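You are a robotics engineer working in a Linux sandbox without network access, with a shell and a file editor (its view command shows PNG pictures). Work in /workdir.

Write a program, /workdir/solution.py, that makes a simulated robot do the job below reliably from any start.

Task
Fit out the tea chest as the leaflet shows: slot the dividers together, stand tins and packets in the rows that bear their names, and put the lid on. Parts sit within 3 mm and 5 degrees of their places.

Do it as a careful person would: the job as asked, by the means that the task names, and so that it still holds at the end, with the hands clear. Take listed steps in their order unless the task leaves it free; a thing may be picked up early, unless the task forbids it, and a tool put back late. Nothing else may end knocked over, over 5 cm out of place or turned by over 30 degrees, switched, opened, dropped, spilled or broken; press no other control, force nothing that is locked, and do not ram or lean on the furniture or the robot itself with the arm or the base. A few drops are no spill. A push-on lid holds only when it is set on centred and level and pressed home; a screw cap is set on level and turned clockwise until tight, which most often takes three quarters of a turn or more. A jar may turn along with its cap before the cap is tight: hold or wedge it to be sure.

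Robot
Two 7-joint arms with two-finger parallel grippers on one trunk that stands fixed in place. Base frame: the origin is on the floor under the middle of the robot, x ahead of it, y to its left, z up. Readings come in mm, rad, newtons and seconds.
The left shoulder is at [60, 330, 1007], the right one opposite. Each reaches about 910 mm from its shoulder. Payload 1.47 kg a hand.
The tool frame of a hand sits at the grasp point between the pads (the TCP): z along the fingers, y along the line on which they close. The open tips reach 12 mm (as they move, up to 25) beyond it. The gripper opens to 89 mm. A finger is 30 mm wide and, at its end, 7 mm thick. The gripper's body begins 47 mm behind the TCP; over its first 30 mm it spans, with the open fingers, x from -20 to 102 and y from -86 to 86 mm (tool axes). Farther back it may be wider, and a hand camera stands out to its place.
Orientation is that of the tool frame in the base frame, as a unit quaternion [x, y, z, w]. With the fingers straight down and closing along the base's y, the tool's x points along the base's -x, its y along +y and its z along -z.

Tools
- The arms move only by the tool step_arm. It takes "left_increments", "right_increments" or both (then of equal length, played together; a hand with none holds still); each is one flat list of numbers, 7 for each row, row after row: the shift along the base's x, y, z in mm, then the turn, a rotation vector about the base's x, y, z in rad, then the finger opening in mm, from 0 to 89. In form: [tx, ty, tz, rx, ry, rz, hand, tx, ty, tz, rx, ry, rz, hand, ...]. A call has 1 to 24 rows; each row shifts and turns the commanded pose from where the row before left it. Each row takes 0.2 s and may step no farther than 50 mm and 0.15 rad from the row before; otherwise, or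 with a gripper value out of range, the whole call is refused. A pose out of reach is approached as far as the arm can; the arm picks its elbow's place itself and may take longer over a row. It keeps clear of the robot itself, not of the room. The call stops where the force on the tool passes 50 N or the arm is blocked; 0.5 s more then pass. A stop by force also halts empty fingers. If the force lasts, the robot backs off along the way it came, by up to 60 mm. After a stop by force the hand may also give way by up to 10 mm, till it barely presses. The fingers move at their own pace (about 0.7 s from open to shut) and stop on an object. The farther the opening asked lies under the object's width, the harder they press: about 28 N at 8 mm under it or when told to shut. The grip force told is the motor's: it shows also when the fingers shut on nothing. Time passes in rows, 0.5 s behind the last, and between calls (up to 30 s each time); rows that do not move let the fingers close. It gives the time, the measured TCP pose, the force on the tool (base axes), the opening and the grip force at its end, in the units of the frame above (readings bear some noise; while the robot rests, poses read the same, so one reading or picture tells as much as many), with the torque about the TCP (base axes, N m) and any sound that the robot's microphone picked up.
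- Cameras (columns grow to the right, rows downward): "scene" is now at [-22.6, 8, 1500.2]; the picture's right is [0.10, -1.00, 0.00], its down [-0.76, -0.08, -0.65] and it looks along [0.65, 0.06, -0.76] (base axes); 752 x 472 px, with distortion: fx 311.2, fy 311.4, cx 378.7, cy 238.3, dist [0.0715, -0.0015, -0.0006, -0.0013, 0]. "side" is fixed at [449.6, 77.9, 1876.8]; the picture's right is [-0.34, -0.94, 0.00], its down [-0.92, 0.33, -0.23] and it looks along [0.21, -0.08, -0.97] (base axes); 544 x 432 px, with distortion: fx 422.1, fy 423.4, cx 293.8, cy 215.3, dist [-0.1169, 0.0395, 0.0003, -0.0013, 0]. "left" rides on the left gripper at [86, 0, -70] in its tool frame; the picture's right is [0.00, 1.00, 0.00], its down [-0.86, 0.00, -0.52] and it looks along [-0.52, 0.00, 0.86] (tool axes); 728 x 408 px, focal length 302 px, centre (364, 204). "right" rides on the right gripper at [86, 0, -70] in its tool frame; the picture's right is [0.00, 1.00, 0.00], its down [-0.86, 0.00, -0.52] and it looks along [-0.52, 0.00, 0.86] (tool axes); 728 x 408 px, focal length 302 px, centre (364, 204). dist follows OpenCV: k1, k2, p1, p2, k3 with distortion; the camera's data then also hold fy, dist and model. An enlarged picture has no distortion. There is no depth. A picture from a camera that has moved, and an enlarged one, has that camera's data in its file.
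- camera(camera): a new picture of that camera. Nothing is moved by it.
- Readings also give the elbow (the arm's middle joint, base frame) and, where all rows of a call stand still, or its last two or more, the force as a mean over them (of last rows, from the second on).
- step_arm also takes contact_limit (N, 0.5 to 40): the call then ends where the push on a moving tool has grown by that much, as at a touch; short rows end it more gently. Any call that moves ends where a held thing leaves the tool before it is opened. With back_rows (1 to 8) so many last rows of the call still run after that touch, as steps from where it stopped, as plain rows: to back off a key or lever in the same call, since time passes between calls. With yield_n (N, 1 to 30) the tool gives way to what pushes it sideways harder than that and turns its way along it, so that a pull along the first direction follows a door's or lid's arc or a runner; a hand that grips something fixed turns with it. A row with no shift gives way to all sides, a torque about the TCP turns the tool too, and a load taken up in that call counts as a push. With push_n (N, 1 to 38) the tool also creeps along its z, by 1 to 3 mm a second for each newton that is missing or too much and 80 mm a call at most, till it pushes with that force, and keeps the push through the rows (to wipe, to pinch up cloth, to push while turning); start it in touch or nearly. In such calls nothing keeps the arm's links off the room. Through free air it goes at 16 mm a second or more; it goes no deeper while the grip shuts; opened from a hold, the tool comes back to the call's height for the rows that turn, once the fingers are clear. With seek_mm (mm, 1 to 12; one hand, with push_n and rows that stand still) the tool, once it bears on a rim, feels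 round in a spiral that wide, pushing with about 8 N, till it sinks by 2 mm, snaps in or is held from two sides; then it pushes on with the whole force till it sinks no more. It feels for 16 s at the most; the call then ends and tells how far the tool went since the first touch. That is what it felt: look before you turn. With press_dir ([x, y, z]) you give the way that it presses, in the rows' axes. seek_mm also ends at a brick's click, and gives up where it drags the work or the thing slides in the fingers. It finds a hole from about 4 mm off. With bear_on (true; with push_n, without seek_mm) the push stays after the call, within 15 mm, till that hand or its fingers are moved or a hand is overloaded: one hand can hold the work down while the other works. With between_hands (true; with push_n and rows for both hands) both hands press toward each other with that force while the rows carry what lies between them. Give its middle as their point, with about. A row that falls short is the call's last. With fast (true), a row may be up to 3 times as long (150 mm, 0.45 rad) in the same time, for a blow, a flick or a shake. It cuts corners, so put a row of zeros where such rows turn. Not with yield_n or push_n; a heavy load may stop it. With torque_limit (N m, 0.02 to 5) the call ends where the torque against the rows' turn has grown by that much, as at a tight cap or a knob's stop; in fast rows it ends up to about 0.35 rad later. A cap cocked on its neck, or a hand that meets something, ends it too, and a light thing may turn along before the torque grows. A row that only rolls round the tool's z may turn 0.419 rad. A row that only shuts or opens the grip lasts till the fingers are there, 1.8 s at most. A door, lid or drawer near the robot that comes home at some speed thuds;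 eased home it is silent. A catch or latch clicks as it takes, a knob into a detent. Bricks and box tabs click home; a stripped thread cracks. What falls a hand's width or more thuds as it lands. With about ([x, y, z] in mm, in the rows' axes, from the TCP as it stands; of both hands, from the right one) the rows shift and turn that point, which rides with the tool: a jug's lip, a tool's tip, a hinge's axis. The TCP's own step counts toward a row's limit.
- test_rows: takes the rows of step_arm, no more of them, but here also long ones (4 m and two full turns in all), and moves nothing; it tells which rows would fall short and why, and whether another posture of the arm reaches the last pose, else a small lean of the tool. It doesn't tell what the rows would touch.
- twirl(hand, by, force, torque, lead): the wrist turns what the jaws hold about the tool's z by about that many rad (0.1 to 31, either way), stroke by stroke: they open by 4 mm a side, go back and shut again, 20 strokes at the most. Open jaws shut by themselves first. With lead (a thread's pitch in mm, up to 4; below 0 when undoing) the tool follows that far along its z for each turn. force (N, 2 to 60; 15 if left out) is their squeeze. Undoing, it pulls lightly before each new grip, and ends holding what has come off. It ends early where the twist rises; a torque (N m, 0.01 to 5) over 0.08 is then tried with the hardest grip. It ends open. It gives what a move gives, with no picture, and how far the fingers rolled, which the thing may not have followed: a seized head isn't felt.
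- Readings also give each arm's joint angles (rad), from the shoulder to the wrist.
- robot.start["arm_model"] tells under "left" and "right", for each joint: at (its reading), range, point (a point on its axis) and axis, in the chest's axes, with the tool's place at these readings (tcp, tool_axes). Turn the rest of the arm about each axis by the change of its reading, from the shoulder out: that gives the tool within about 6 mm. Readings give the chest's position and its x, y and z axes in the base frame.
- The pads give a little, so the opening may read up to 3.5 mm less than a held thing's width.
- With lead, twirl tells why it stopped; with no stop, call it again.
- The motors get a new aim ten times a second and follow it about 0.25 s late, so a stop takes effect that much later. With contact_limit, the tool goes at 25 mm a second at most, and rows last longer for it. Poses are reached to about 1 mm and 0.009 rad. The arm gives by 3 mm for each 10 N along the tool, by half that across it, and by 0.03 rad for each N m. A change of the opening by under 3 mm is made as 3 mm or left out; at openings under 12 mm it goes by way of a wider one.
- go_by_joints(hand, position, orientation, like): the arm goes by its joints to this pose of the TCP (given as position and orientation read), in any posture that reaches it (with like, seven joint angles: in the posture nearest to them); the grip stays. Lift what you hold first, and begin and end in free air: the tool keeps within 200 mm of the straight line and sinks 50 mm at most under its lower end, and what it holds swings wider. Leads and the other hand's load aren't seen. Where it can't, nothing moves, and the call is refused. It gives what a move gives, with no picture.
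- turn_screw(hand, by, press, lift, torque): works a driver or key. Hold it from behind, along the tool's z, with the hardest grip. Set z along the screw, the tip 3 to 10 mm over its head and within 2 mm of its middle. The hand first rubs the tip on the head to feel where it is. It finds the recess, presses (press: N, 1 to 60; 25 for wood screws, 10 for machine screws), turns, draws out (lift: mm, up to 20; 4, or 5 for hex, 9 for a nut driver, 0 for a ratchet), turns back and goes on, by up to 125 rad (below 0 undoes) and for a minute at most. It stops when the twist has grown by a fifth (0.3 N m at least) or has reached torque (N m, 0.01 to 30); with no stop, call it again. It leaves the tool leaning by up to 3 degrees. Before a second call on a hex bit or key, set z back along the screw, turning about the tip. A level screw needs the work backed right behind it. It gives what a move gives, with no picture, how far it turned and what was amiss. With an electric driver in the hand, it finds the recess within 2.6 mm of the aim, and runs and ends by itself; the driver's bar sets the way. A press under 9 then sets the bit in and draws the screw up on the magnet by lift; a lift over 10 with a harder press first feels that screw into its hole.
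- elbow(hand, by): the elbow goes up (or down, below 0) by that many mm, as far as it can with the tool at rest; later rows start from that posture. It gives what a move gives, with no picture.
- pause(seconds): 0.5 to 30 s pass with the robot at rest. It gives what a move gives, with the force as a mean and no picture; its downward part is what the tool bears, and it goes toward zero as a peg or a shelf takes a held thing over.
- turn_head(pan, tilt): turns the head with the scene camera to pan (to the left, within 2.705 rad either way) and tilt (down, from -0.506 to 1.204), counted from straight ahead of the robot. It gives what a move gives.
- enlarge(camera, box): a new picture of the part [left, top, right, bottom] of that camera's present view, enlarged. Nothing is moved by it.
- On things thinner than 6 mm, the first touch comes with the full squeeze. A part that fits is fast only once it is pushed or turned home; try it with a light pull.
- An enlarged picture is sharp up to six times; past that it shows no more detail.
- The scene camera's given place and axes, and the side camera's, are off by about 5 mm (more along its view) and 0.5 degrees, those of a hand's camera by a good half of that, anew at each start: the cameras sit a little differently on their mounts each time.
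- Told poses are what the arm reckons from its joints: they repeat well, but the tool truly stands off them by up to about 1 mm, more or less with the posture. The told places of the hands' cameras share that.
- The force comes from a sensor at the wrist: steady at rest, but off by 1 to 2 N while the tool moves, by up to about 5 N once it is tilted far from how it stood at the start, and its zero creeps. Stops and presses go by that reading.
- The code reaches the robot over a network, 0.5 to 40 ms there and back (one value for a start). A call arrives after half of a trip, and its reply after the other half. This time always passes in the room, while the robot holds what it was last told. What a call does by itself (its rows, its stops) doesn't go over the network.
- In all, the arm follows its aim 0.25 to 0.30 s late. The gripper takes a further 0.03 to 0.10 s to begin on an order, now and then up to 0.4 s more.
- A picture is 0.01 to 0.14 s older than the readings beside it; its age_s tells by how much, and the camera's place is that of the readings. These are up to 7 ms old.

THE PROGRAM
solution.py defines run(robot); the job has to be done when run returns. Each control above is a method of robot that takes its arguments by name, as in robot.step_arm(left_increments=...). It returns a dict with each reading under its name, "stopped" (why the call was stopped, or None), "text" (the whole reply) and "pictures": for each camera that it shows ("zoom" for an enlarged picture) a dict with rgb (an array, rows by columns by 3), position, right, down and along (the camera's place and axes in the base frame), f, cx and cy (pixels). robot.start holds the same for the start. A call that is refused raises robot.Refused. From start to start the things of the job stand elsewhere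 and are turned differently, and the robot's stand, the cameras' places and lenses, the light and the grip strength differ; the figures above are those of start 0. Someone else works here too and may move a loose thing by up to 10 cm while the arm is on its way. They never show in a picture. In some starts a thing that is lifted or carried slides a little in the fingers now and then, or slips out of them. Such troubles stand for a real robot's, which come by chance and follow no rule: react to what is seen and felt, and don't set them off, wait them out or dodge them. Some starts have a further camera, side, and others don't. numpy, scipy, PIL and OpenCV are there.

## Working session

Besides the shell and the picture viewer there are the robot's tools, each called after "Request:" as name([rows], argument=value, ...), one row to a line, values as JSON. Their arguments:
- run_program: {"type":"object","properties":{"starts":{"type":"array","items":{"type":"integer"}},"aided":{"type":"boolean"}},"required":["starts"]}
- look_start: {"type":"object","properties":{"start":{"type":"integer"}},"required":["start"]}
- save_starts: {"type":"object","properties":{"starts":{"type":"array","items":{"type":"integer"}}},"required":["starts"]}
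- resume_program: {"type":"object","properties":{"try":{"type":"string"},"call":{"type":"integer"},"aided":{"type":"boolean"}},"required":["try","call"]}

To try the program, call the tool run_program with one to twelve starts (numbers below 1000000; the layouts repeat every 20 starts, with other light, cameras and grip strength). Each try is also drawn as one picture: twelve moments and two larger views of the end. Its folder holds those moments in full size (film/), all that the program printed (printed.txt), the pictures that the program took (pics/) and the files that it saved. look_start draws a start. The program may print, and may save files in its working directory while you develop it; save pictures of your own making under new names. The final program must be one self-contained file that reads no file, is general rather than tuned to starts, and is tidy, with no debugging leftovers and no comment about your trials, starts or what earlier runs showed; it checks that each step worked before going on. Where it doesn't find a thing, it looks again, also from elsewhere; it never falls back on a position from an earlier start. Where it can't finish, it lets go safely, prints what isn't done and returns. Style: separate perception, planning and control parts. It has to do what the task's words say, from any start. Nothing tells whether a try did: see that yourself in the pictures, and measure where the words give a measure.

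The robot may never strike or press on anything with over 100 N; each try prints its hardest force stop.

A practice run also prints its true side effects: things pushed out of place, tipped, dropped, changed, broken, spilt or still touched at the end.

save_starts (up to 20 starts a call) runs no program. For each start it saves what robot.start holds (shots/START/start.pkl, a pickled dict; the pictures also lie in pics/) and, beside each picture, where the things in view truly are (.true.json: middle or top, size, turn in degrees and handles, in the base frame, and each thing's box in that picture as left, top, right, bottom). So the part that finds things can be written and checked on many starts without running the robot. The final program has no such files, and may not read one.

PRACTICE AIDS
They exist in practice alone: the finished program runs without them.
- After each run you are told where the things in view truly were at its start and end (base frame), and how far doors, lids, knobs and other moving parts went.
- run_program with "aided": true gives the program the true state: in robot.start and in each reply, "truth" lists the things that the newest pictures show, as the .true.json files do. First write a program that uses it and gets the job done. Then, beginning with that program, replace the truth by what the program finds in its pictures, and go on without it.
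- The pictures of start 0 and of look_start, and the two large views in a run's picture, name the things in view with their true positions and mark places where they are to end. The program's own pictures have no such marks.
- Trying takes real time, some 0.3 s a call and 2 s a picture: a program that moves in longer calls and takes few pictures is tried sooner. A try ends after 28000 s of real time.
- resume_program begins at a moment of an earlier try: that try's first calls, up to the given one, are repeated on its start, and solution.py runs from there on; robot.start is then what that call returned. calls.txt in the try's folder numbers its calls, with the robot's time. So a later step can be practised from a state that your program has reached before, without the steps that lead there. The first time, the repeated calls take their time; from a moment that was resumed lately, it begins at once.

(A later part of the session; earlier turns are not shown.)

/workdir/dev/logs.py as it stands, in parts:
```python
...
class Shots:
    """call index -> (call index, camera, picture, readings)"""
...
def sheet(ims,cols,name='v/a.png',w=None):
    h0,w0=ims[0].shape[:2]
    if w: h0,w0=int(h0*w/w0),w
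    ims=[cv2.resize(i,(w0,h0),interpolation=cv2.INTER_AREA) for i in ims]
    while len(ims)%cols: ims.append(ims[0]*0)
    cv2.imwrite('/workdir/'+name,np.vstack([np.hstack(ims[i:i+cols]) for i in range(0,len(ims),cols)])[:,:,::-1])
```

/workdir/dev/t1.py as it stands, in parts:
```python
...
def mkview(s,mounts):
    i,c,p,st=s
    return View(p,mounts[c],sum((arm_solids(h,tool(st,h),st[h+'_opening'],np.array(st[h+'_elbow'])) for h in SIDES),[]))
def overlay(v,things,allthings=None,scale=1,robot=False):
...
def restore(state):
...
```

Request:
resume_program(try="016_start120", call=93, aided=true)

```text
start 120: the program ran to its end; ended at 680 s after 263 calls; force stops 0; side effects: none; picture: runs/021_start120/film.png
truly, at the start (base frame, mm): milk tin middle [769.0, -160.0, 752.0], turned -90.0 degrees; milk tin middle [684.0, -312.0, 752.0], turned -90.0 degrees; milk tin middle [599.0, -160.0, 752.0], turned -90.0 degrees; cocoa tin middle [769.0, -236.0, 754.0], turned -90.0 degrees; cocoa tin middle [684.0, -388.0, 754.0], turned -90.0 degrees; cocoa tin middle [599.0, -236.0, 754.0], turned -90.0 degrees; tea packet middle [769.0, -312.0, 753.0], turned -90.0 degrees; tea packet middle [684.0, -160.0, 753.0], turned -90.0 degrees; tea packet middle [599.0, -312.0, 753.0], turned -90.0 degrees; sugar packet middle [769.0, -388.0, 753.0], turned -90.0 degrees; sugar packet middle [684.0, -236.0, 753.0], turned -90.0 degrees; sugar packet middle [599.0, -388.0, 753.0], turned -90.0 degrees; long divider middle [819.0, 40.0, 742.0], turned -90.0 degrees; long divider middle [859.0, 40.0, 742.0], turned -90.0 degrees; short divider middle [558.0, 345.0, 742.0], turned -90.0 degrees; short divider middle [594.0, 345.0, 742.0],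 turned -90.0 degrees
truly, at the end (base frame, mm): milk tin middle [769.0, -160.0, 752.0], turned -90.0 degrees; milk tin middle [684.0, -312.0, 752.0], turned -90.0 degrees; milk tin middle [599.0, -160.0, 752.0], turned -90.0 degrees; cocoa tin middle [769.0, -236.0, 754.0], turned -90.0 degrees; cocoa tin middle [684.0, -388.0, 754.0], turned -90.0 degrees; cocoa tin middle [599.0, -236.0, 754.0], turned -90.0 degrees; tea packet middle [769.0, -312.0, 753.0], turned -90.0 degrees; tea packet middle [684.0, -160.0, 753.0], turned -90.0 degrees; tea packet middle [599.0, -312.0, 753.0], turned -90.0 degrees; sugar packet middle [769.0, -388.0, 753.0], turned -90.0 degrees; sugar packet middle [684.0, -236.0, 753.0], turned -90.0 degrees; sugar packet middle [599.0, -388.0, 753.0], turned -90.0 degrees; long divider middle [702.0, 39.0, 750.0], turned 90.0 degrees; long divider middle [636.0, 40.0, 750.0], turned -90.0 degrees; short divider middle [558.0, 345.0, 742.0], turned -90.0 degrees; short divider middle [594.0, 345.0, 742.0], turned -90.0 degrees
Looking again: the long divider is not where it was.
The tea chest is fitted out.
calls 264 pics 62 cpu 209 sim 679.7
```

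```bash
cd /workdir; ./sm 021
```

```text
[2] PLAN long [841 40 737] yaw -89 Z 0.39 left cost 0 w 0 op 60 toolz [32 0 -94] -> rescue [688 242 786] yaw -90 Z 0.39
[52] FOUND long [684 243 781] yaw -90 Z -0.03 | [0 -0 -0] yaw -91 tilt 90
[52] FILLED long misfit 68.55
[52] PLAN long [684 243 781] yaw -90 Z -0.03 left cost -25 w 28 op 44 toolz [-3 0 -100 ] -> rescue [598 40 863] yaw 180
[69] TROUBLE the long is not where it was
[76] put_down None
[93] FOUND long [598 38 760] yaw -2 Z 0.02 | [0 0 0] yaw 178 tilt 90
[93] PLAN long [598 38 760] yaw -2 Z 0.02 left cost -28 w 28 op 44 toolz [-16 -1 -98] -> rescue [598 40 863] yaw 0
[151] FILLED long misfit 0.27
[151] PLAN long [794 44 734 ] yaw 90 Z 0.23 left cost 0 w 0 op 60 toolz [22 10 -96] -> rescue [688 242 781] yaw 90 Z -0.00
[201] FOUND long [687 242 780] yaw -90 Z 0.03 | [0 -0 0] yaw -91 tilt 90
[201] FILLED long misfit 68.23
[201] PLAN long [687 242 780] yaw -90 Z 0.03 left cost -27 w 28 op 44 toolz [-2 0 -100 ] -> rescue [598 40 863] yaw 0
[259] FILLED long misfit 0.43
```

```bash
cd /workdir; ./tr 021 62 70 190; python3 - <<'E'
exec(open('/workdir/dev/t1.py').read())
S=Shots('021'); idx=[i for i in S.at if 60<i<70]; print([(i,S.at[i][0]) for i in idx])
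ims=[]
for i in idx[-2:]:
    W,m=restore(S.log[i][2]['state']); v=mkview(S[i],m); ims.append(overlay(v,[t for t in W.things if t.held],W.things,robot=True))
sheet(ims,2)
E
```

```text
[62] l t354 n3 [-0. 0. 4.] -> [683.5 157.7 806. ] F [-0.3 0.2 -0.5] op 28.0 [685.2 242.7 794.2] yaw -90.9 up [88.2 -0.9] Z 0.03 | [-0.2 0.3 -1.2] yaw -91.0 tilt 90
[63] l t356 n3 [0. 0. 4.] -> [683.5 157.6 809.8] F [-0.3 -0.1 -0.5] op 27.6 [685.2 242.6 798. ] yaw -90.9 up [88.2 -0.9] Z 0.03 | [-0.2 0.4 -1. ] yaw -91.0 tilt 90
[65] track long d n2 0.62 [684.3 243. 797.3] yaw -90.8 up [88. -0.8] Z 0.03 d [-0.4 0.7 -0.9] [0.4 -0.1 0.1] | [0.7 0. -0.3] yaw -91.0 tilt 90
[66] l t361 n18 [-169.9 -109.4 62.2] -> [513.9 48.7 872.4] F [-0.5 0.1 -0.6] op 27.6 [599.3 40.4 863.2] yaw 179.9 up [-0.1 -45.3] | [-0.3 -0.4 -0.2] yaw 180.0 tilt 47
[67] r t365 n13 [153.3 418. -84.1] -> [583.6 -2.5 917.3] F [-0.1 0.1 0.1] op 22.0 
[69] track long d n2 0.50 [599.3 40.4 863.2] yaw 179.9 up [-0.1 -45.3] d [0. 0. 0.] [0. 0. 0.] | [-0.3 -0.4 -0.2] yaw 180.0 tilt 47
[69] TROUBLE the long divider is not where it was
[70] r t367 n1 [0. 0. 0.] -> [582.8 -1.5 916.4] F [0. 0.1 -0.1] op 22.0 
[(64, 'left'), (65, 'scene'), (68, 'right'), (69, 'scene')]
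```

View /workdir/v/a.png

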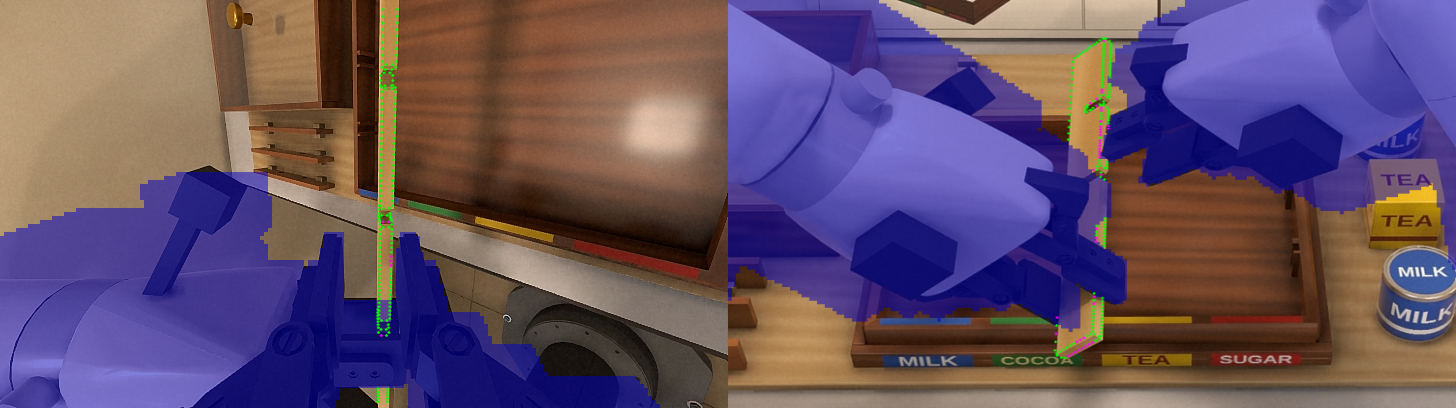

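```bash
cd /workdir; ls; wc -l src/*.py; cat mk mkd; cat dev/e6.py dev/e7.py
```

```text
dev
ev
mk
mkd
nt
pics
rs
runs
shots
sm
solution.py
src
src_bak1
src_bak2
start0
tr
v
    12 src/00_head.py
    84 src/10_geometry.py
   246 src/20_shapes.py
   334 src/30_vision.py
   450 src/40_world.py
   383 src/50_planning.py
   194 src/60_control.py
   150 src/65_lookout.py
   253 src/70_skills.py
   150 src/80_job.py
  2256 total
#!/bin/bash
cd /workdir; if [ "$1" = final ]; then cat src/*.py > solution.py; else cat src/*.py dev/shim.py > solution.py; fi; python3 -c "import solution" && wc -l solution.py
#!/bin/bash
# mkd goods divider lid latest_row : build with induced drops
cd /workdir; ./mk; sed "s/PG/$1/; s/PD/$2/; s/PL/$3/; s/LATE/$4/" dev/e6.py >> solution.py; python3 -c "import solution"

# ---- experiment: let things go in mid carry ----
_CHANCE = dict(goods=PG, divider=PD, lid=PL); _rnd = []; _drops = {}
_travel = Hands.travel
def _dropping_travel(self, arm, end):
    if not _rnd: _rnd.append(np.random.default_rng(int(abs(self.rig.mounts['scene'].value[0]) * 1e4)))
    rnd = _rnd[0]; t = arm.load
    kind = t and ('goods' if t.shape in GOODS else 'divider' if t.shape in DIVIDERS else 'lid')
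    if t and _drops.get(kind, 0) < dict(goods=5, divider=3, lid=2)[kind] and length(end.p - arm.pose.p) > 120 and rnd.random() < _CHANCE[kind]:
        _drops[kind] = _drops.get(kind, 0) + 1
        send = arm.send
        def cut(steps, touch=None):
            del arm.send
            k = min(int(rnd.uniform(4, max(5, min(len(steps), LATE)))), len(steps) - 1, 21)
            rows = [float(v) for i, s in enumerate(steps[:k + 2]) for v in (*s, arm.aim if i < k else arm.width + 14)]
            self.rig.call('step_arm', **{arm.side + '_increments': rows}); arm.aim = arm.width + 14.
            arm.forget_load(); _P('DROPPED', t.shape.name, 'row', k, 'of', len(steps), arm.pose.p)
            raise Trouble('dropped on purpose')
        arm.send = cut
    _travel(self, arm, end)
Hands.travel = _dropping_travel

# ---- experiment: dividers and lid only ----
_leaflet = leaflet
def leaflet(rows):
    places = _leaflet(rows); return places[:5] + places[-1:]
MOST_TROUBLES = 5
```

```bash
cd /workdir; cat src/00_head.py src/10_geometry.py src/20_shapes.py
```

```text
"""Fit out the tea chest: two long and three short dividers, twelve tins and packets, the lid.

Parts of this file: geometry, shapes, perception, planning, control, and the job itself.
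Lengths are in mm, forces in N, angles in rad unless a name or a comment says degrees.
"""
import functools
import itertools

import cv2
import numpy as np
from scipy.spatial.transform import Rotation


# ======================================================================================
# Geometry
# ======================================================================================

X, Y, Z = np.eye(3)
DEG = np.pi / 180


def unit(v):
    v = np.asarray(v, float)
    return v / np.maximum(np.linalg.norm(v, axis=-1, keepdims=True), 1e-12)


def length(v):
    return float(np.linalg.norm(v))


def turn(vector):
    """The rotation matrix (or matrices) of a rotation vector (or vectors)."""
    return Rotation.from_rotvec(vector).as_matrix()


def turn_of(matrix):
    return Rotation.from_matrix(matrix).as_rotvec()


def angle(a, b):
    return float(np.arccos(np.clip(unit(a) @ unit(b), -1, 1)))


def heading(v):
    return float(np.arctan2(v[1], v[0]))


class Pose:
    """A place p and axes R (as columns). Calling it maps own points to outer ones."""

    def __init__(self, p=(0, 0, 0), R=None):
        self.p = np.array(p, float)
        self.R = np.eye(3) if R is None else np.array(R, float)

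    def __call__(self, points):
        return np.asarray(points, float) @ self.R.T + self.p

    def __matmul__(self, other):
        return Pose(self(other.p), self.R @ other.R)

    def __add__(self, shift):
        return Pose(self.p + shift, self.R)

    def inverse(self):
        return Pose(-self.p @ self.R, self.R.T)

    def local(self, points):
        return (np.asarray(points, float) - self.p) @ self.R

    def turned(self, vector, about=None):
        """Turned by a rotation vector in outer axes, about a point (else its own place)."""
        about = self.p if about is None else about
        R = turn(vector)
        return Pose(about + R @ (self.p - about), R @ self.R)

    def turn_to(self, other):
        return turn_of(other.R @ self.R.T)

    def toward(self, other, share):
        return self.turned(share * self.turn_to(other)) + share * (other.p - self.p)

    x = property(lambda self: self.R[:, 0])
    y = property(lambda self: self.R[:, 1])
    z = property(lambda self: self.R[:, 2])


def level_pose(p, yaw=0.0):
    return Pose(p, turn(yaw * Z))


def axes_from(z, x):
    """Axes with this z, and x as near as can be to the given one."""
    z = unit(z)
    y = unit(np.cross(z, x))
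    return np.column_stack([np.cross(y, z), y, z])


# ======================================================================================
# Shapes: the parts of the kit and the robot's own body
# ======================================================================================

# Colours as (hue in degrees, hue tolerance, least saturation).
COLOURS = {"blue": (222, 24, 0.25), "green": (115, 45, 0.28),
           "yellow": (46, 11, 0.70), "red": (0, 11, 0.58),
           "pale wood": (35, 9, 0.30), "red wood": (18, 9, 0.45)}

BOARD_TINT = np.array([1.32, 1.0, 0.665])     # red, green and blue of the board under the kit

CELL = 66.0                     # pitch of the chest's cells
FLOOR = 8.0                     # heights over the chest's underside
LEDGE = 15.0
RIM = 34.0
INNER = (96.0, 129.0)           # half sizes of the chest's inside
OUTER = (112.0, 145.0)          # half sizes of its base, and of the lid
STRIP = (-99.0, 27.0)           # the rows' colour strips on the front wall: x, half length
ROWS = CELL * np.array([1.5, 0.5, -0.5, -1.5])
KNOB = (70.0, 13.5)             # the head of the lid's knob: height over the lid's foot, radius


def block(x, y, z):
    """A box as its low and high corner. Each side is a range, or a half size."""
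    spans = [sorted(s) if np.ndim(s) else (-s, s) for s in (x, y, z)]
    return np.array(spans, float).T


def block_distance(blocks, points):
    out = np.maximum(blocks[:, None, 0] - points, points - blocks[:, None, 1])
    return (np.linalg.norm(np.maximum(out, 0), axis=2) + np.minimum(out.max(2), 0)).min(0)


def rectangle(hx, hy, cx=0.0, cy=0.0):
    return np.array([(-hx, -hy), (hx, -hy), (hx, hy), (-hx, hy)]) + (cx, cy)


def circle(radius, corners=36):
    angles = np.arange(corners) * 2 * np.pi / corners
    return radius / np.cos(np.pi / corners) * np.column_stack([np.cos(angles), np.sin(angles)])


def outward(outline):
    """The outward normals of the sides of an anticlockwise outline."""
    sides = unit(np.roll(outline, -1, 0) - outline)
    return np.column_stack([sides[:, 1], -sides[:, 0], np.zeros(len(sides))])


def loop(outline, z, face=None, side=1):
    """Edges round an outline at height z, between its sides and a level face.

    An edge is (start, end, normal, other normal, seen only as a silhouette).
    """
    corners = np.column_stack([outline, np.full(len(outline), z)])
    return [(a, b, side * n if side else face, side * n if face is None else face, False)
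            for a, b, n in zip(corners, np.roll(corners, -1, 0), outward(outline))]


def uprights(outline, low, high, smooth=False):
    normals = outward(outline)
    return [(np.array([*c, low]), np.array([*c, high]), n, m, smooth)
            for c, n, m in zip(outline, normals, np.roll(normals, 1, 0))]


def prism(outline, half):
    return loop(outline, half, Z) + loop(outline, -half, -Z) + uprights(outline, -half, half)


def box_surface(box, spacing, share=1.0):
    """Points on the faces of a box, and their normals."""
    middle, half = box.mean(0), (box[1] - box[0]) / 2
    ticks = [np.linspace(-share * h, share * h, int(np.ceil(2 * h / spacing)) + 1) for h in half]
    faces = [(middle + point, side * np.eye(3)[k]) for k in range(3) for side in (-1, 1)
             for point in itertools.product(*ticks[:k], [side * half[k]], *ticks[k + 1:])]
    return tuple(map(np.array, zip(*faces)))


class Shape:
    """A kind of part: points along its edges, solid blocks and, maybe, a coloured skin."""

    def __init__(self, name, half, edges, blocks=None, colour=None, is_round=False):
        self.name, self.half, self.colour, self.is_round = name, np.array(half), colour, is_round
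        self.blocks = np.array([block(*half)] if blocks is None else blocks)
        self.hull, self.convex = self.blocks, blocks is None
        self.radius = length(self.half)
        self.corners = np.array(list(itertools.product(
            *zip(self.blocks[:, 0].min(0), self.blocks[:, 1].max(0)))))
        self.core = np.concatenate([box_surface(box.mean(0) + 0.65 * (box - box.mean(0)), 12)[0]
                                    for box in self.blocks])
        rows = []
        for start, end, normal, other, smooth in edges:
            size = length(end - start)
            count = max(1, round(size / (10 if smooth else np.clip(size / 35, 2.5, 6.0))))
            rows += [(start + (end - start) * (i + 0.5) / count, unit(end - start),
                      normal, other, smooth) for i in range(count)]
        rows = [rows[i] for i in np.random.default_rng(0).permutation(len(rows))]
        self.points, self.along, self.normal, self.other, self.smooth = map(np.array, zip(*rows))
        if is_round:
            ring = np.column_stack([unit(circle(1, 12)), np.zeros(12)])
            self.skin = np.concatenate([ring * 23 + h * half[2] * Z for h in (-0.3, 0.45, 0.75)]
                                       + [ring * r + half[2] * Z for r in (11, 17)])
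            self.skin_normal = np.concatenate([ring] * 3 + [np.tile(Z, (24, 1))])
        elif colour:
            self.skin, self.skin_normal = box_surface(block(*half), 16, 0.75)


def make_chest():
    ix, iy = INNER
    edges = (loop(rectangle(ix, iy), RIM, Z, -1) + loop(rectangle(ix, iy), FLOOR, None, -1)
             + loop(rectangle(ix + 6, iy + 6), RIM, Z) + loop(rectangle(ix + 8, iy + 8), RIM - 2, Z)
             + loop(rectangle(ix + 8, iy + 8), LEDGE) + loop(rectangle(*OUTER), LEDGE, Z)
             + loop(rectangle(*OUTER), 0) + uprights(rectangle(*OUTER), 0, LEDGE))
    blocks = [block(*OUTER, (0, FLOOR))]
    guides = []
    for side in (-1, 1):
        for width, top in ((6, RIM), (8, RIM - 2), (16, LEDGE)):
            blocks += [block((side * ix, side * (ix + width)), iy + width, (0, top)),
                       block(ix + width, (side * iy, side * (iy + width)), (0, top))]
        for x in (-39, -27, 27, 39):
            edges += loop(rectangle(1, 2, x, side * (iy - 2)), RIM, Z, 0)
            guides.append(block((x - 1, x + 1), (side * (iy - 4), side * iy), (0, RIM)))
    for y in ROWS:
        edges += loop(rectangle(3, STRIP[1], STRIP[0], y), RIM, Z, 0)
    chest = Shape("chest", (*OUTER, RIM), edges, blocks)
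    chest.hull = np.array(blocks + guides)
    return chest


def make_lid():
    ox, oy = OUTER
    top, wall = 49.5, 7.0
    edges = (loop(rectangle(ox, oy), top, Z) + loop(rectangle(ox - wall, oy - wall), top, Z, -1)
             + loop(rectangle(ox, oy), 0) + loop(rectangle(ox - wall, oy - wall), 0, None, -1)
             + uprights(rectangle(ox, oy), 0, top))
    blocks = [block(KNOB[1], KNOB[1], (KNOB[0] - 5, KNOB[0] + 5))]
    for side in (-1, 1):
        blocks += [block((side * (ox - wall), side * ox), oy, (0, top)),
                   block(ox, (side * (oy - wall), side * oy), (0, top))]
    lid = Shape("lid", (ox, oy, top), edges, blocks)
    lid.hull = np.array(blocks + [block(ox, oy, (top - 3, top))])      # with its clear pane
    return lid


def make_divider(name, colour, half_length, slots, slot_side, flare):
    """A board along x, 6 thick and 28 high, slotted half way from its upper or lower side."""
    half_slot, half_height = 3.4, 14.0
    outline = [(-half_length, half_height), (-half_length, -half_height)]
    for x in slots:
        notch = [(half_slot + flare, -half_height), (half_slot, 2 * flare - half_height)]
        notch = notch[:2 if flare else 1] + [(half_slot, 0)]
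        outline += [(x - u, v) for u, v in notch] + [(x + u, v) for u, v in notch[::-1]]
    outline += [(half_length, -half_height), (half_length, half_height)]
    stand = turn(-slot_side * np.pi / 2 * X)
    edges = [(*(stand @ v for v in edge[:4]), False) for edge in prism(np.array(outline), 3.0)]
    ends = [-half_length, *(x + s * half_slot for x in slots for s in (-1, 1)), half_length]
    blocks = [block(half_length, 3, (0, -slot_side * half_height))]
    blocks += [block(span, 3, half_height) for span in zip(ends[::2], ends[1::2])]
    return Shape(name, (half_length, 3.0, half_height), edges, blocks, colour)


def band(outline, half_height):
    """The edges of the printed band near the foot of a tin or packet."""
    return loop(outline, -0.64 * half_height) + loop(outline, -0.44 * half_height)


def make_tin(name, colour, height):
    top, rim, body = height / 2, circle(23.4), circle(23.0)
    edges = (loop(rim, top - 0.5, Z) + loop(circle(19.9), top, Z, 0) + loop(rim, 0.7 - top, -Z)
             + uprights(body, -top, top, smooth=True) + band(body, top))
    return Shape(name, (23.5, 23.5, top), edges, colour=colour, is_round=True)


def make_packet(name, colour):
    edges = prism(rectangle(21.7, 21.7), 24.7) + band(rectangle(22, 22), 25)
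    return Shape(name, (22.0, 22.0, 25.0), edges, colour=colour)


CHEST = make_chest()
LID = make_lid()
LONG = make_divider("long divider", "pale wood", 128.5, (-CELL, 0, CELL), 1, 1.6)
SHORT = make_divider("short divider", "red wood", 95.2, (-CELL / 2, CELL / 2), -1, 0)
HOLDER = Shape("holder", (7.0, 9.6, 5.0), prism(rectangle(7, 9.6), 5),
               [block(7, (3.6, 9.6), 5), block(7, (-9.6, -3.6), 5)])
GOODS = (make_tin("milk tin", "blue", 48), make_tin("cocoa tin", "green", 52),
         make_packet("tea packet", "yellow"), make_packet("sugar packet", "red"))
DIVIDERS = (LONG, SHORT)
KIT = {LID: 1, LONG: 2, SHORT: 3, **dict.fromkeys(GOODS, 3)}


class Thing:
    """A part and where it is."""

    def __init__(self, shape, pose):
        self.shape, self.pose = shape, pose
        self.held = False               # in a hand
        self.seated = False             # slotted home, and so a part of the chest

    @property
    def solid(self):
        return self.pose, self.shape.blocks

    @property
    def corners(self):
        return self.pose(self.shape.corners)

    def distance(self, points):
        """From each point to the thing; below zero inside it."""
        local = self.pose.local(points)
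        if self.shape.is_round:
            local = np.column_stack([np.hypot(*local.T[:2]), 0 * local[:, 1], local[:, 2]])
        return block_distance(self.shape.hull, local)


SIDES = {"left": 1, "right": -1}
SHOULDER = {side: np.array([60.0, 330.0 * sign, 1007.0]) for side, sign in SIDES.items()}
FLANGE = 247.0                  # how far behind the TCP the wrist begins
EYE = Pose((86.4, 0.0, -70.4), axes_from((-0.518, 0, 0.855), Y))    # hand camera, tool frame


def fingertip(opening):
    """How far the finger tips reach beyond the TCP."""
    return float(np.sqrt(55.0 ** 2 - (opening / 2 - 8.6) ** 2) - 29.9)


def hand_blocks(opening):
    """Fingers, gripper body, camera and wrist, in the tool frame."""
    tip, gap = fingertip(opening), opening / 2
    blocks = [block(20, 58 + 0.63 * gap, (-77, -47)), block(42, 64, (-250, -77)),
              block((70, 104), 20, (-104, -56)), block((-72, 80), 25, (-175, -104))]
    for side in (-1, 1):
        blocks += [block(half, (side * gap, side * (gap + out)), (back, tip - front)) for half, out, back, front in (
            (15, 7, tip - 41, 0), (9, 13, tip - 41, 8), (16, 19, -47, 39), (12, 31, -47, 45), (12, 55 - gap / 4, -47, 54))]
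    return np.array(blocks)


def arm_solids(side, tool, opening, elbow):
    """The hand and, roughly, the links of an arm as solids."""
    flange = tool((0, 0, -FLANGE))
    wrist = flange + 76 * unit(np.cross(tool.z, np.cross(SHOULDER[side] - flange, tool.z)))
    solids = [(tool, hand_blocks(opening))]
    for a, b, width in ((SHOULDER[side], elbow, 55), (elbow, wrist, 58), (wrist, flange, 48)):
        link = Pose((a + b) / 2, axes_from(b - a, np.cross(b - a, Z) + 1e-3 * Y))
        solids.append((link, block(width, width, length(b - a) / 2 + 35)[None]))
    return solids
```

```bash
cd /workdir; cat src/30_vision.py
```

```text
# ======================================================================================
# Perception I: fitting shapes to pictures
# ======================================================================================

ORIENTATIONS = 12               # bins for the direction of an edge in a picture
CHROMA = 2.0                    # how much more an edge in colour counts than one in brightness
GRAZE = 0.2                     # the sine of the flattest angle at which a face's edges are used


def ray_entry(eye, rays, solids, shrink=0.0):
    """For each ray, the multiple of it at which it first enters one of the solids."""
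    first = np.full(len(rays), np.inf)
    directions = unit(rays)
    for pose, blocks in solids:
        low, high = blocks[:, 0].min(0), blocks[:, 1].max(0)
        to_middle = pose((low + high) / 2) - eye
        aside = to_middle @ to_middle - np.maximum(directions @ to_middle, 0) ** 2
        near = np.flatnonzero(aside < length(high - low) ** 2 / 4)
        if not len(near):
            continue
        origin, slope = pose.local(eye), 1 / (rays[near] @ pose.R + 1e-12)
        enter, leave = -np.inf, np.inf
        for k in range(3):
            a = np.outer(blocks[:, 0, k] + shrink - origin[k], slope[:, k])
            b = np.outer(blocks[:, 1, k] - shrink - origin[k], slope[:, k])
            enter, leave = np.maximum(enter, np.minimum(a, b)), np.minimum(leave, np.maximum(a, b))
        enter = np.where((enter < leave) & (enter > 0), enter, np.inf).min(0)
        first[near] = np.minimum(first[near], enter)
    return first


class Slack:
    """An unknown small motion, shift then turn, with the spread (mm, degrees) it may have."""

    def __init__(self, shift, turning):
        self.sigma = np.r_[np.broadcast_to(shift, 3), np.broadcast_to(turning, 3) * DEG] + 1e-6
        self.value = np.zeros(6)

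    def set(self, value):
        self.value = value


class Mount(Slack):
    """How a camera differs from its data: a small motion, and gains that undo its colour cast."""

    gains = np.ones(3, np.float32)


class Guess(Slack):
    """A thing's pose as a motion from a prior pose, along the given axes (else the base's).

    Riders are things that move along with it.
    """

    def __init__(self, thing, shift, turning, axes=None, about=None, riders=()):
        super().__init__(shift, turning)
        self.thing, self.prior = thing, thing.pose
        self.axes = np.eye(3) if axes is None else axes
        self.about = thing.pose.p if about is None else about
        self.riders = {rider: thing.pose.inverse() @ rider.pose for rider in riders}

    def poses(self, values):
        R = turn(values[:, 3:] @ self.axes.T)
        p = self.about + R @ (self.prior.p - self.about) + values[:, :3] @ self.axes.T
        return p, R @ self.prior.R

    def set(self, value):
        self.value = value
        p, R = self.poses(value[None])
        self.thing.pose = Pose(p[0], R[0])
        for rider, local in self.riders.items():
            rider.pose = self.thing.pose @ local


class View:
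    """A picture with its camera. The mount corrects the camera, the slack this picture alone."""

    def __init__(self, picture, mount, robot_solids):
        self.rgb = np.ascontiguousarray(picture["rgb"], np.uint8)
        self.size = np.array(self.rgb.shape[1::-1])
        self.f, self.centre = picture["f"], np.array([picture["cx"], picture["cy"]])
        axes = np.column_stack([picture["right"], picture["down"], picture["along"]])
        self.told = Pose(picture["position"], Rotation.from_matrix(axes).as_matrix())
        self.mount, self.slack, self.robot_solids = mount, Slack(0, 0), robot_solids
        self.image = cv2.GaussianBlur(self.rgb.astype(np.float32), (0, 0), 0.7)
        self.glare = self.rgb.max(2) > 248      # too bright to show a colour
        self._masks = {}

    @property
    def pose(self):
        motion = self.mount.value + self.slack.value
        return self.told @ Pose(motion[:3], turn(motion[3:]))

    def move_to(self, pose):
        motion = self.told.inverse() @ pose
        self.slack.value = np.r_[motion.p, turn_of(motion.R)] - self.mount.value

    def fix(self):
        """Keep the camera where it is now."""
        pose, self.slack = self.pose, Slack(0, 0)
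        self.told = pose @ self.pose.inverse() @ self.told

    def pixels(self, seen):
        return self.centre + self.f * seen[..., :2] / np.maximum(seen[..., 2:], 1e-3)

    def project(self, points):
        return self.pixels(self.pose.local(points))

    def rays(self, pixels):
        flat = (np.asarray(pixels, float) - self.centre) / self.f
        return np.concatenate([flat, np.ones_like(flat[..., :1])], -1) @ self.pose.R.T

    def on_plane(self, pixels, z):
        eye, rays = self.pose.p, self.rays(pixels)
        return eye + rays * ((z - eye[2]) / rays[..., 2:])

    def inside(self, pixels, margin=4):
        return ((pixels > margin) & (pixels < self.size - margin)).all(-1)

    def sample(self, image, pixels):
        at = (pixels - 0.5).astype(np.float32)
        return cv2.remap(image, at[..., 0], at[..., 1], cv2.INTER_LINEAR,
                         borderMode=cv2.BORDER_REPLICATE)

    def mask(self, colour):
        if colour not in self._masks:
            hsv = cv2.cvtColor(self.image * self.mount.gains / 255, cv2.COLOR_RGB2HSV)
            hue, tolerance, saturation = COLOURS[colour]
            self._masks[colour] = ((abs((hsv[..., 0] - hue + 180) % 360 - 180) < tolerance)
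                                   & (hsv[..., 1] > saturation) & (hsv[..., 2] > 0.08))
        return self._masks[colour]

    def distances(self):
        """For each direction, each pixel's distance to the nearest edge that runs that way."""
        smooth = cv2.GaussianBlur(self.image, (0, 0), 0.7)
        grey = smooth.mean(2, keepdims=True)
        smooth, gain = grey + CHROMA * (smooth - grey), 1 / (0.5 + grey / 200)
        gx, gy = (cv2.Sobel(smooth, -1, *d) * gain for d in ((1, 0), (0, 1)))
        xx, yy, xy = ((a * b).sum(2) for a, b in ((gx, gx), (gy, gy), (gx, gy)))
        across, strength = 0.5 * np.arctan2(2 * xy, xx - yy), np.sqrt(xx + yy)
        least = max(26.0, 2.6 * float(np.median(strength)))
        edges = cv2.Canny((strength * np.cos(across)).astype(np.int16),
                          (strength * np.sin(across)).astype(np.int16),
                          least, 1.7 * least, L2gradient=True) > 0
        bins = (across + np.pi / 2) * ORIENTATIONS / np.pi
        gap = [abs((bins - k + ORIENTATIONS / 2) % ORIENTATIONS - ORIENTATIONS / 2)
               for k in range(ORIENTATIONS)]
        return np.array([cv2.distanceTransform(np.uint8(~(edges & (g < 1.1))), cv2.DIST_L2, 3) for g in gap])

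    def lines(self):
        """The picture's straight edges, as pairs of pixels."""
        lines = cv2.createLineSegmentDetector().detect(cv2.cvtColor(self.rgb, cv2.COLOR_RGB2GRAY))[0]
        return np.zeros((0, 2, 2)) if lines is None else lines.reshape(-1, 2, 2) + 0.5

    def look_up(self, depth, seen, shown):
        """The row and column of points in the camera's frame, and which of them nothing hides."""
        pixels = self.pixels(seen)
        shown = shown & self.inside(pixels) & (seen[..., 2] > 20)
        u, v = (np.where(shown, pixels[..., k], 0).astype(int) for k in (0, 1))
        return v, u, shown & (depth[v, u] > seen[..., 2] - 3)

    def edge_match(self, depth, seen, along, shown, tolerance):
        """How many such points lie on edges that run along these ways, and how many show."""
        v, u, shown = self.look_up(depth, seen, shown)
        du, dv = (along[..., k] * seen[..., 2] - seen[..., k] * along[..., 2] for k in (0, 1))
        bins = np.rint(np.arctan2(dv, du) * (ORIENTATIONS / np.pi)).astype(int) % ORIENTATIONS
        reach = np.maximum(tolerance * self.f / np.maximum(seen[..., 2], 20), 1.5) + 0.7
        match = np.clip(1.3 * (1 - self.distances[bins, v, u] / reach), 0, 1)
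        return np.array([(match * shown).sum(-1), shown.sum(-1)])

    def depth_map(self, solids, step=4):
        """The depth at which each pixel meets the robot or one of these solids."""
        grid = np.stack(np.meshgrid(*(np.arange(step / 2, n + step, step) for n in self.size)), -1)
        depth = ray_entry(self.pose.p, self.rays(grid.reshape(-1, 2)), solids + self.robot_solids)
        return depth.reshape(grid.shape[:2]).repeat(step, 0).repeat(step, 1)

    def edge_offsets(self, pixels, normals, window):
        """How far along each normal the nearest strong edge lies, and its strength."""
        steps = np.arange(-np.ceil(window.max()) - 1, np.ceil(window.max()) + 1.01, 0.5)
        across = pixels[:, None] + steps[:, None] * normals[:, None]
        tangents = normals[:, None, ::-1] * (-1, 1)
        profile = sum(self.sample(self.image, across + k * tangents) for k in (-1.5, 0, 1.5)) / 3
        slope = np.linalg.norm(profile[:, 2:] - profile[:, :-2], axis=2)
        before, here, after, steps = slope[:, :-2], slope[:, 1:-1], slope[:, 2:], steps[2:-2]
        peak = (here > before) & (here >= after) & (abs(steps) <= window[:, None])
        merit = peak * here * np.exp(-0.5 * (steps / (0.6 * window[:, None])) ** 2)
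        best = np.arange(len(pixels)), merit.argmax(1)
        bend = np.minimum(before[best] - 2 * here[best] + after[best], -1e-6)
        offsets = steps[best[1]] + 0.25 * (before[best] - after[best]) / bend
        return np.where(peak[best], offsets, 0), peak[best] * here[best]


def facing(shape, eyes, count=None):
    """Which edge points show from eyes given in the shape's frame, and not just at a graze."""
    points = shape.points[:count]
    first, second = (eyes @ n.T - (points * n).sum(1) for n in (shape.normal[:count], shape.other[:count]))
    graze = GRAZE * np.linalg.norm(eyes, axis=-1, keepdims=True)
    return np.where(shape.smooth[:count], first * second < 0, np.maximum(first, second) > graze)


def agreement(view, depth, shape, p, R, tolerance, count=300):
    """For poses p, R: how well the edges, and the colour, match; and how many points show."""
    camera = view.pose
    R, p = np.float32(camera.R.T @ R), np.float32(camera.local(p))
    eyes = -np.einsum("ni,nij->nj", p, R)

    def turned(vectors):
        return np.float32(vectors) @ R.transpose(0, 2, 1)

    sums = np.zeros((4, len(p)))
    sums[:2] = view.edge_match(depth, turned(shape.points[:count]) + p[:, None],
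                               turned(shape.along[:count]), facing(shape, eyes, count), tolerance)
    if shape.colour:
        front = eyes @ shape.skin_normal.T > (shape.skin * shape.skin_normal).sum(1) + 30
        v, u, shown = view.look_up(depth, turned(shape.skin) + p[:, None], front)
        coloured = view.mask(shape.colour)[v, u] & shown
        sums[2:] = coloured.sum(1), (coloured | shown & ~view.glare[v, u]).sum(1)
    return sums


class Scorer:
    """Rates poses of a shape against some views, with other things in the way."""

    def __init__(self, views, shape, others):
        self.views, self.shape = views, shape
        self.depths = [view.depth_map([thing.solid for thing in others]) for view in views]

    def sums(self, p, R, tolerance, count=300):
        return np.concatenate([
            sum(agreement(view, depth, self.shape, p[i:i + 1000], R[i:i + 1000], tolerance, count)
                for view, depth in zip(self.views, self.depths))
            for i in range(0, len(p), 1000)], 1)

    def __call__(self, p, R, tolerance, count=300):
        edges, shown, colour, skin = self.sums(p, R, tolerance, count)
        score = edges / (shown + 0.1 * min(count, len(self.shape.points)))
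        return (score + colour / (skin + 4)) / 2 if self.shape.colour else score

    def of(self, pose):
        """The share of a pose's visible edges that the pictures bear out, if its colour shows."""
        edges, shown, colour, skin = self.sums(pose.p[None], pose.R[None], 1.0, 900)[:, 0]
        return float(edges / (shown + 6) * min(1, 4 * (colour + 3) / (skin + 12)))


def search(scorer, guess, starts=None, draws=1200, keep=12):
    """Set a guess to the best pose within about twice its spread, from coarse to fine."""
    random = np.random.default_rng(1)
    reach = max(guess.sigma[:3].max(), guess.sigma[3:].max() * guess.thing.shape.radius * 0.6)
    best, share = np.zeros((1, 6)) if starts is None else starts, 1.0
    while True:
        tolerance = max(1.0, 0.6 * share * reach)
        values = best[random.integers(len(best), size=draws)]
        values = np.concatenate([best, values + share * guess.sigma * random.normal(size=(draws, 6))])
        score = scorer(*guess.poses(values), min(tolerance, 5.0))
        score -= 0.004 * ((values / guess.sigma) ** 2).sum(1)
        best = values[np.argsort(-score)[:keep]]
        if share * reach < 0.5:
            break
        share, draws = share * 0.55, max(300, draws // 2)
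    guess.set(best[0])


def slide_along(scorer, guess):
    """Move a long thing lengthwise to where it fits best. Tells whether that is elsewhere."""
    values = np.tile(guess.value, (81, 1))
    slides = np.linspace(-20, 20, 81)
    values[:, :3] += np.outer(slides, guess.thing.pose.x @ guess.axes)
    best = np.argmax(scorer(*guess.poses(values), 1.0, 900) - 0.012 * (abs(slides) > 1))
    if abs(slides[best]) > 1:
        guess.set(values[best])
    return abs(slides[best]) > 1


def edge_residuals(view, thing, others, window):
    """Edge points of a thing, their slopes (pixels per mm), offsets (pixels) and weights."""
    shape, pose, camera = thing.shape, thing.pose, view.pose
    points = pose(shape.points)
    seen = camera.local(points)
    use = facing(shape, pose.local(camera.p)) & view.inside(view.pixels(seen)) & (seen[:, 2] > 20)
    solids = [t.solid for t in others if t is not thing or not shape.convex] + view.robot_solids
    use[use] = ray_entry(camera.p, points[use] - camera.p, solids, shrink=0.3) > 1
    if not use.any():
        return None
    points, seen, along = points[use], seen[use], shape.along[use] @ pose.R.T @ camera.R
    across = np.cross(seen, along)
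    across /= np.maximum(np.linalg.norm(across[:, :2], axis=1, keepdims=True), 1e-9)
    scale = view.f / seen[:, 2]
    offsets, strength = view.edge_offsets(view.pixels(seen), across[:, :2],
                                          np.clip(window * scale, 1.6, 12))
    noise = np.hypot(0.25, 0.15 * scale)
    weights = np.clip(strength / 10 - 0.2, 0, 1) / (3 * noise) ** 2
    return points, across @ camera.R.T * scale[:, None], offsets, weights, noise + window * scale / 8


def fit(views, guesses, things, mounts=(), windows=(1.5, 1.2, 0.9, 0.7, 0.6)):
    """Refine the guesses, the views' slack and these camera mounts on the pictures' edges."""
    unknowns = [*guesses, *mounts, *(view.slack for view in views)]
    columns = {id(u): slice(6 * i, 6 * i + 6) for i, u in enumerate(unknowns)}
    sigma = np.concatenate([u.sigma for u in unknowns])
    fitted = [(guess, thing) for guess in guesses for thing in (guess.thing, *guess.riders)
              if thing is guess.thing or thing.seated]

    def motion(slopes, points, centre, axes):
        return np.hstack([slopes @ axes, np.cross(points - centre, slopes) @ axes])

    for window in windows:
        rows = []
        for view, (guess, thing) in itertools.product(views, fitted):
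            found = edge_residuals(view, thing, things, window)
            if found is None:
                continue
            points, slopes = found[:2]
            jacobian = np.zeros((len(points), len(sigma)))
            pivot = guess.about + guess.axes @ guess.value[:3]
            jacobian[:, columns[id(guess)]] = motion(slopes, points, pivot, guess.axes)
            for unknown in (view.slack, view.mount):
                if id(unknown) in columns:
                    jacobian[:, columns[id(unknown)]] = -motion(slopes, points, view.pose.p, view.pose.R)
            rows.append((jacobian * sigma, *found[2:]))
        if not rows:
            return
        jacobian, offsets, weights, usual = map(np.concatenate, zip(*rows))
        so_far = np.concatenate([u.value for u in unknowns]) / sigma
        step = np.zeros(len(sigma))
        for _ in range(4):
            robust = weights / (1 + ((offsets - jacobian @ step) / usual) ** 2)
            weighted = jacobian.T * robust
            step = np.linalg.solve(weighted @ jacobian + np.eye(len(sigma)), weighted @ offsets - so_far)
        for unknown in unknowns:
            unknown.set(unknown.value + (step * sigma)[columns[id(unknown)]])
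```

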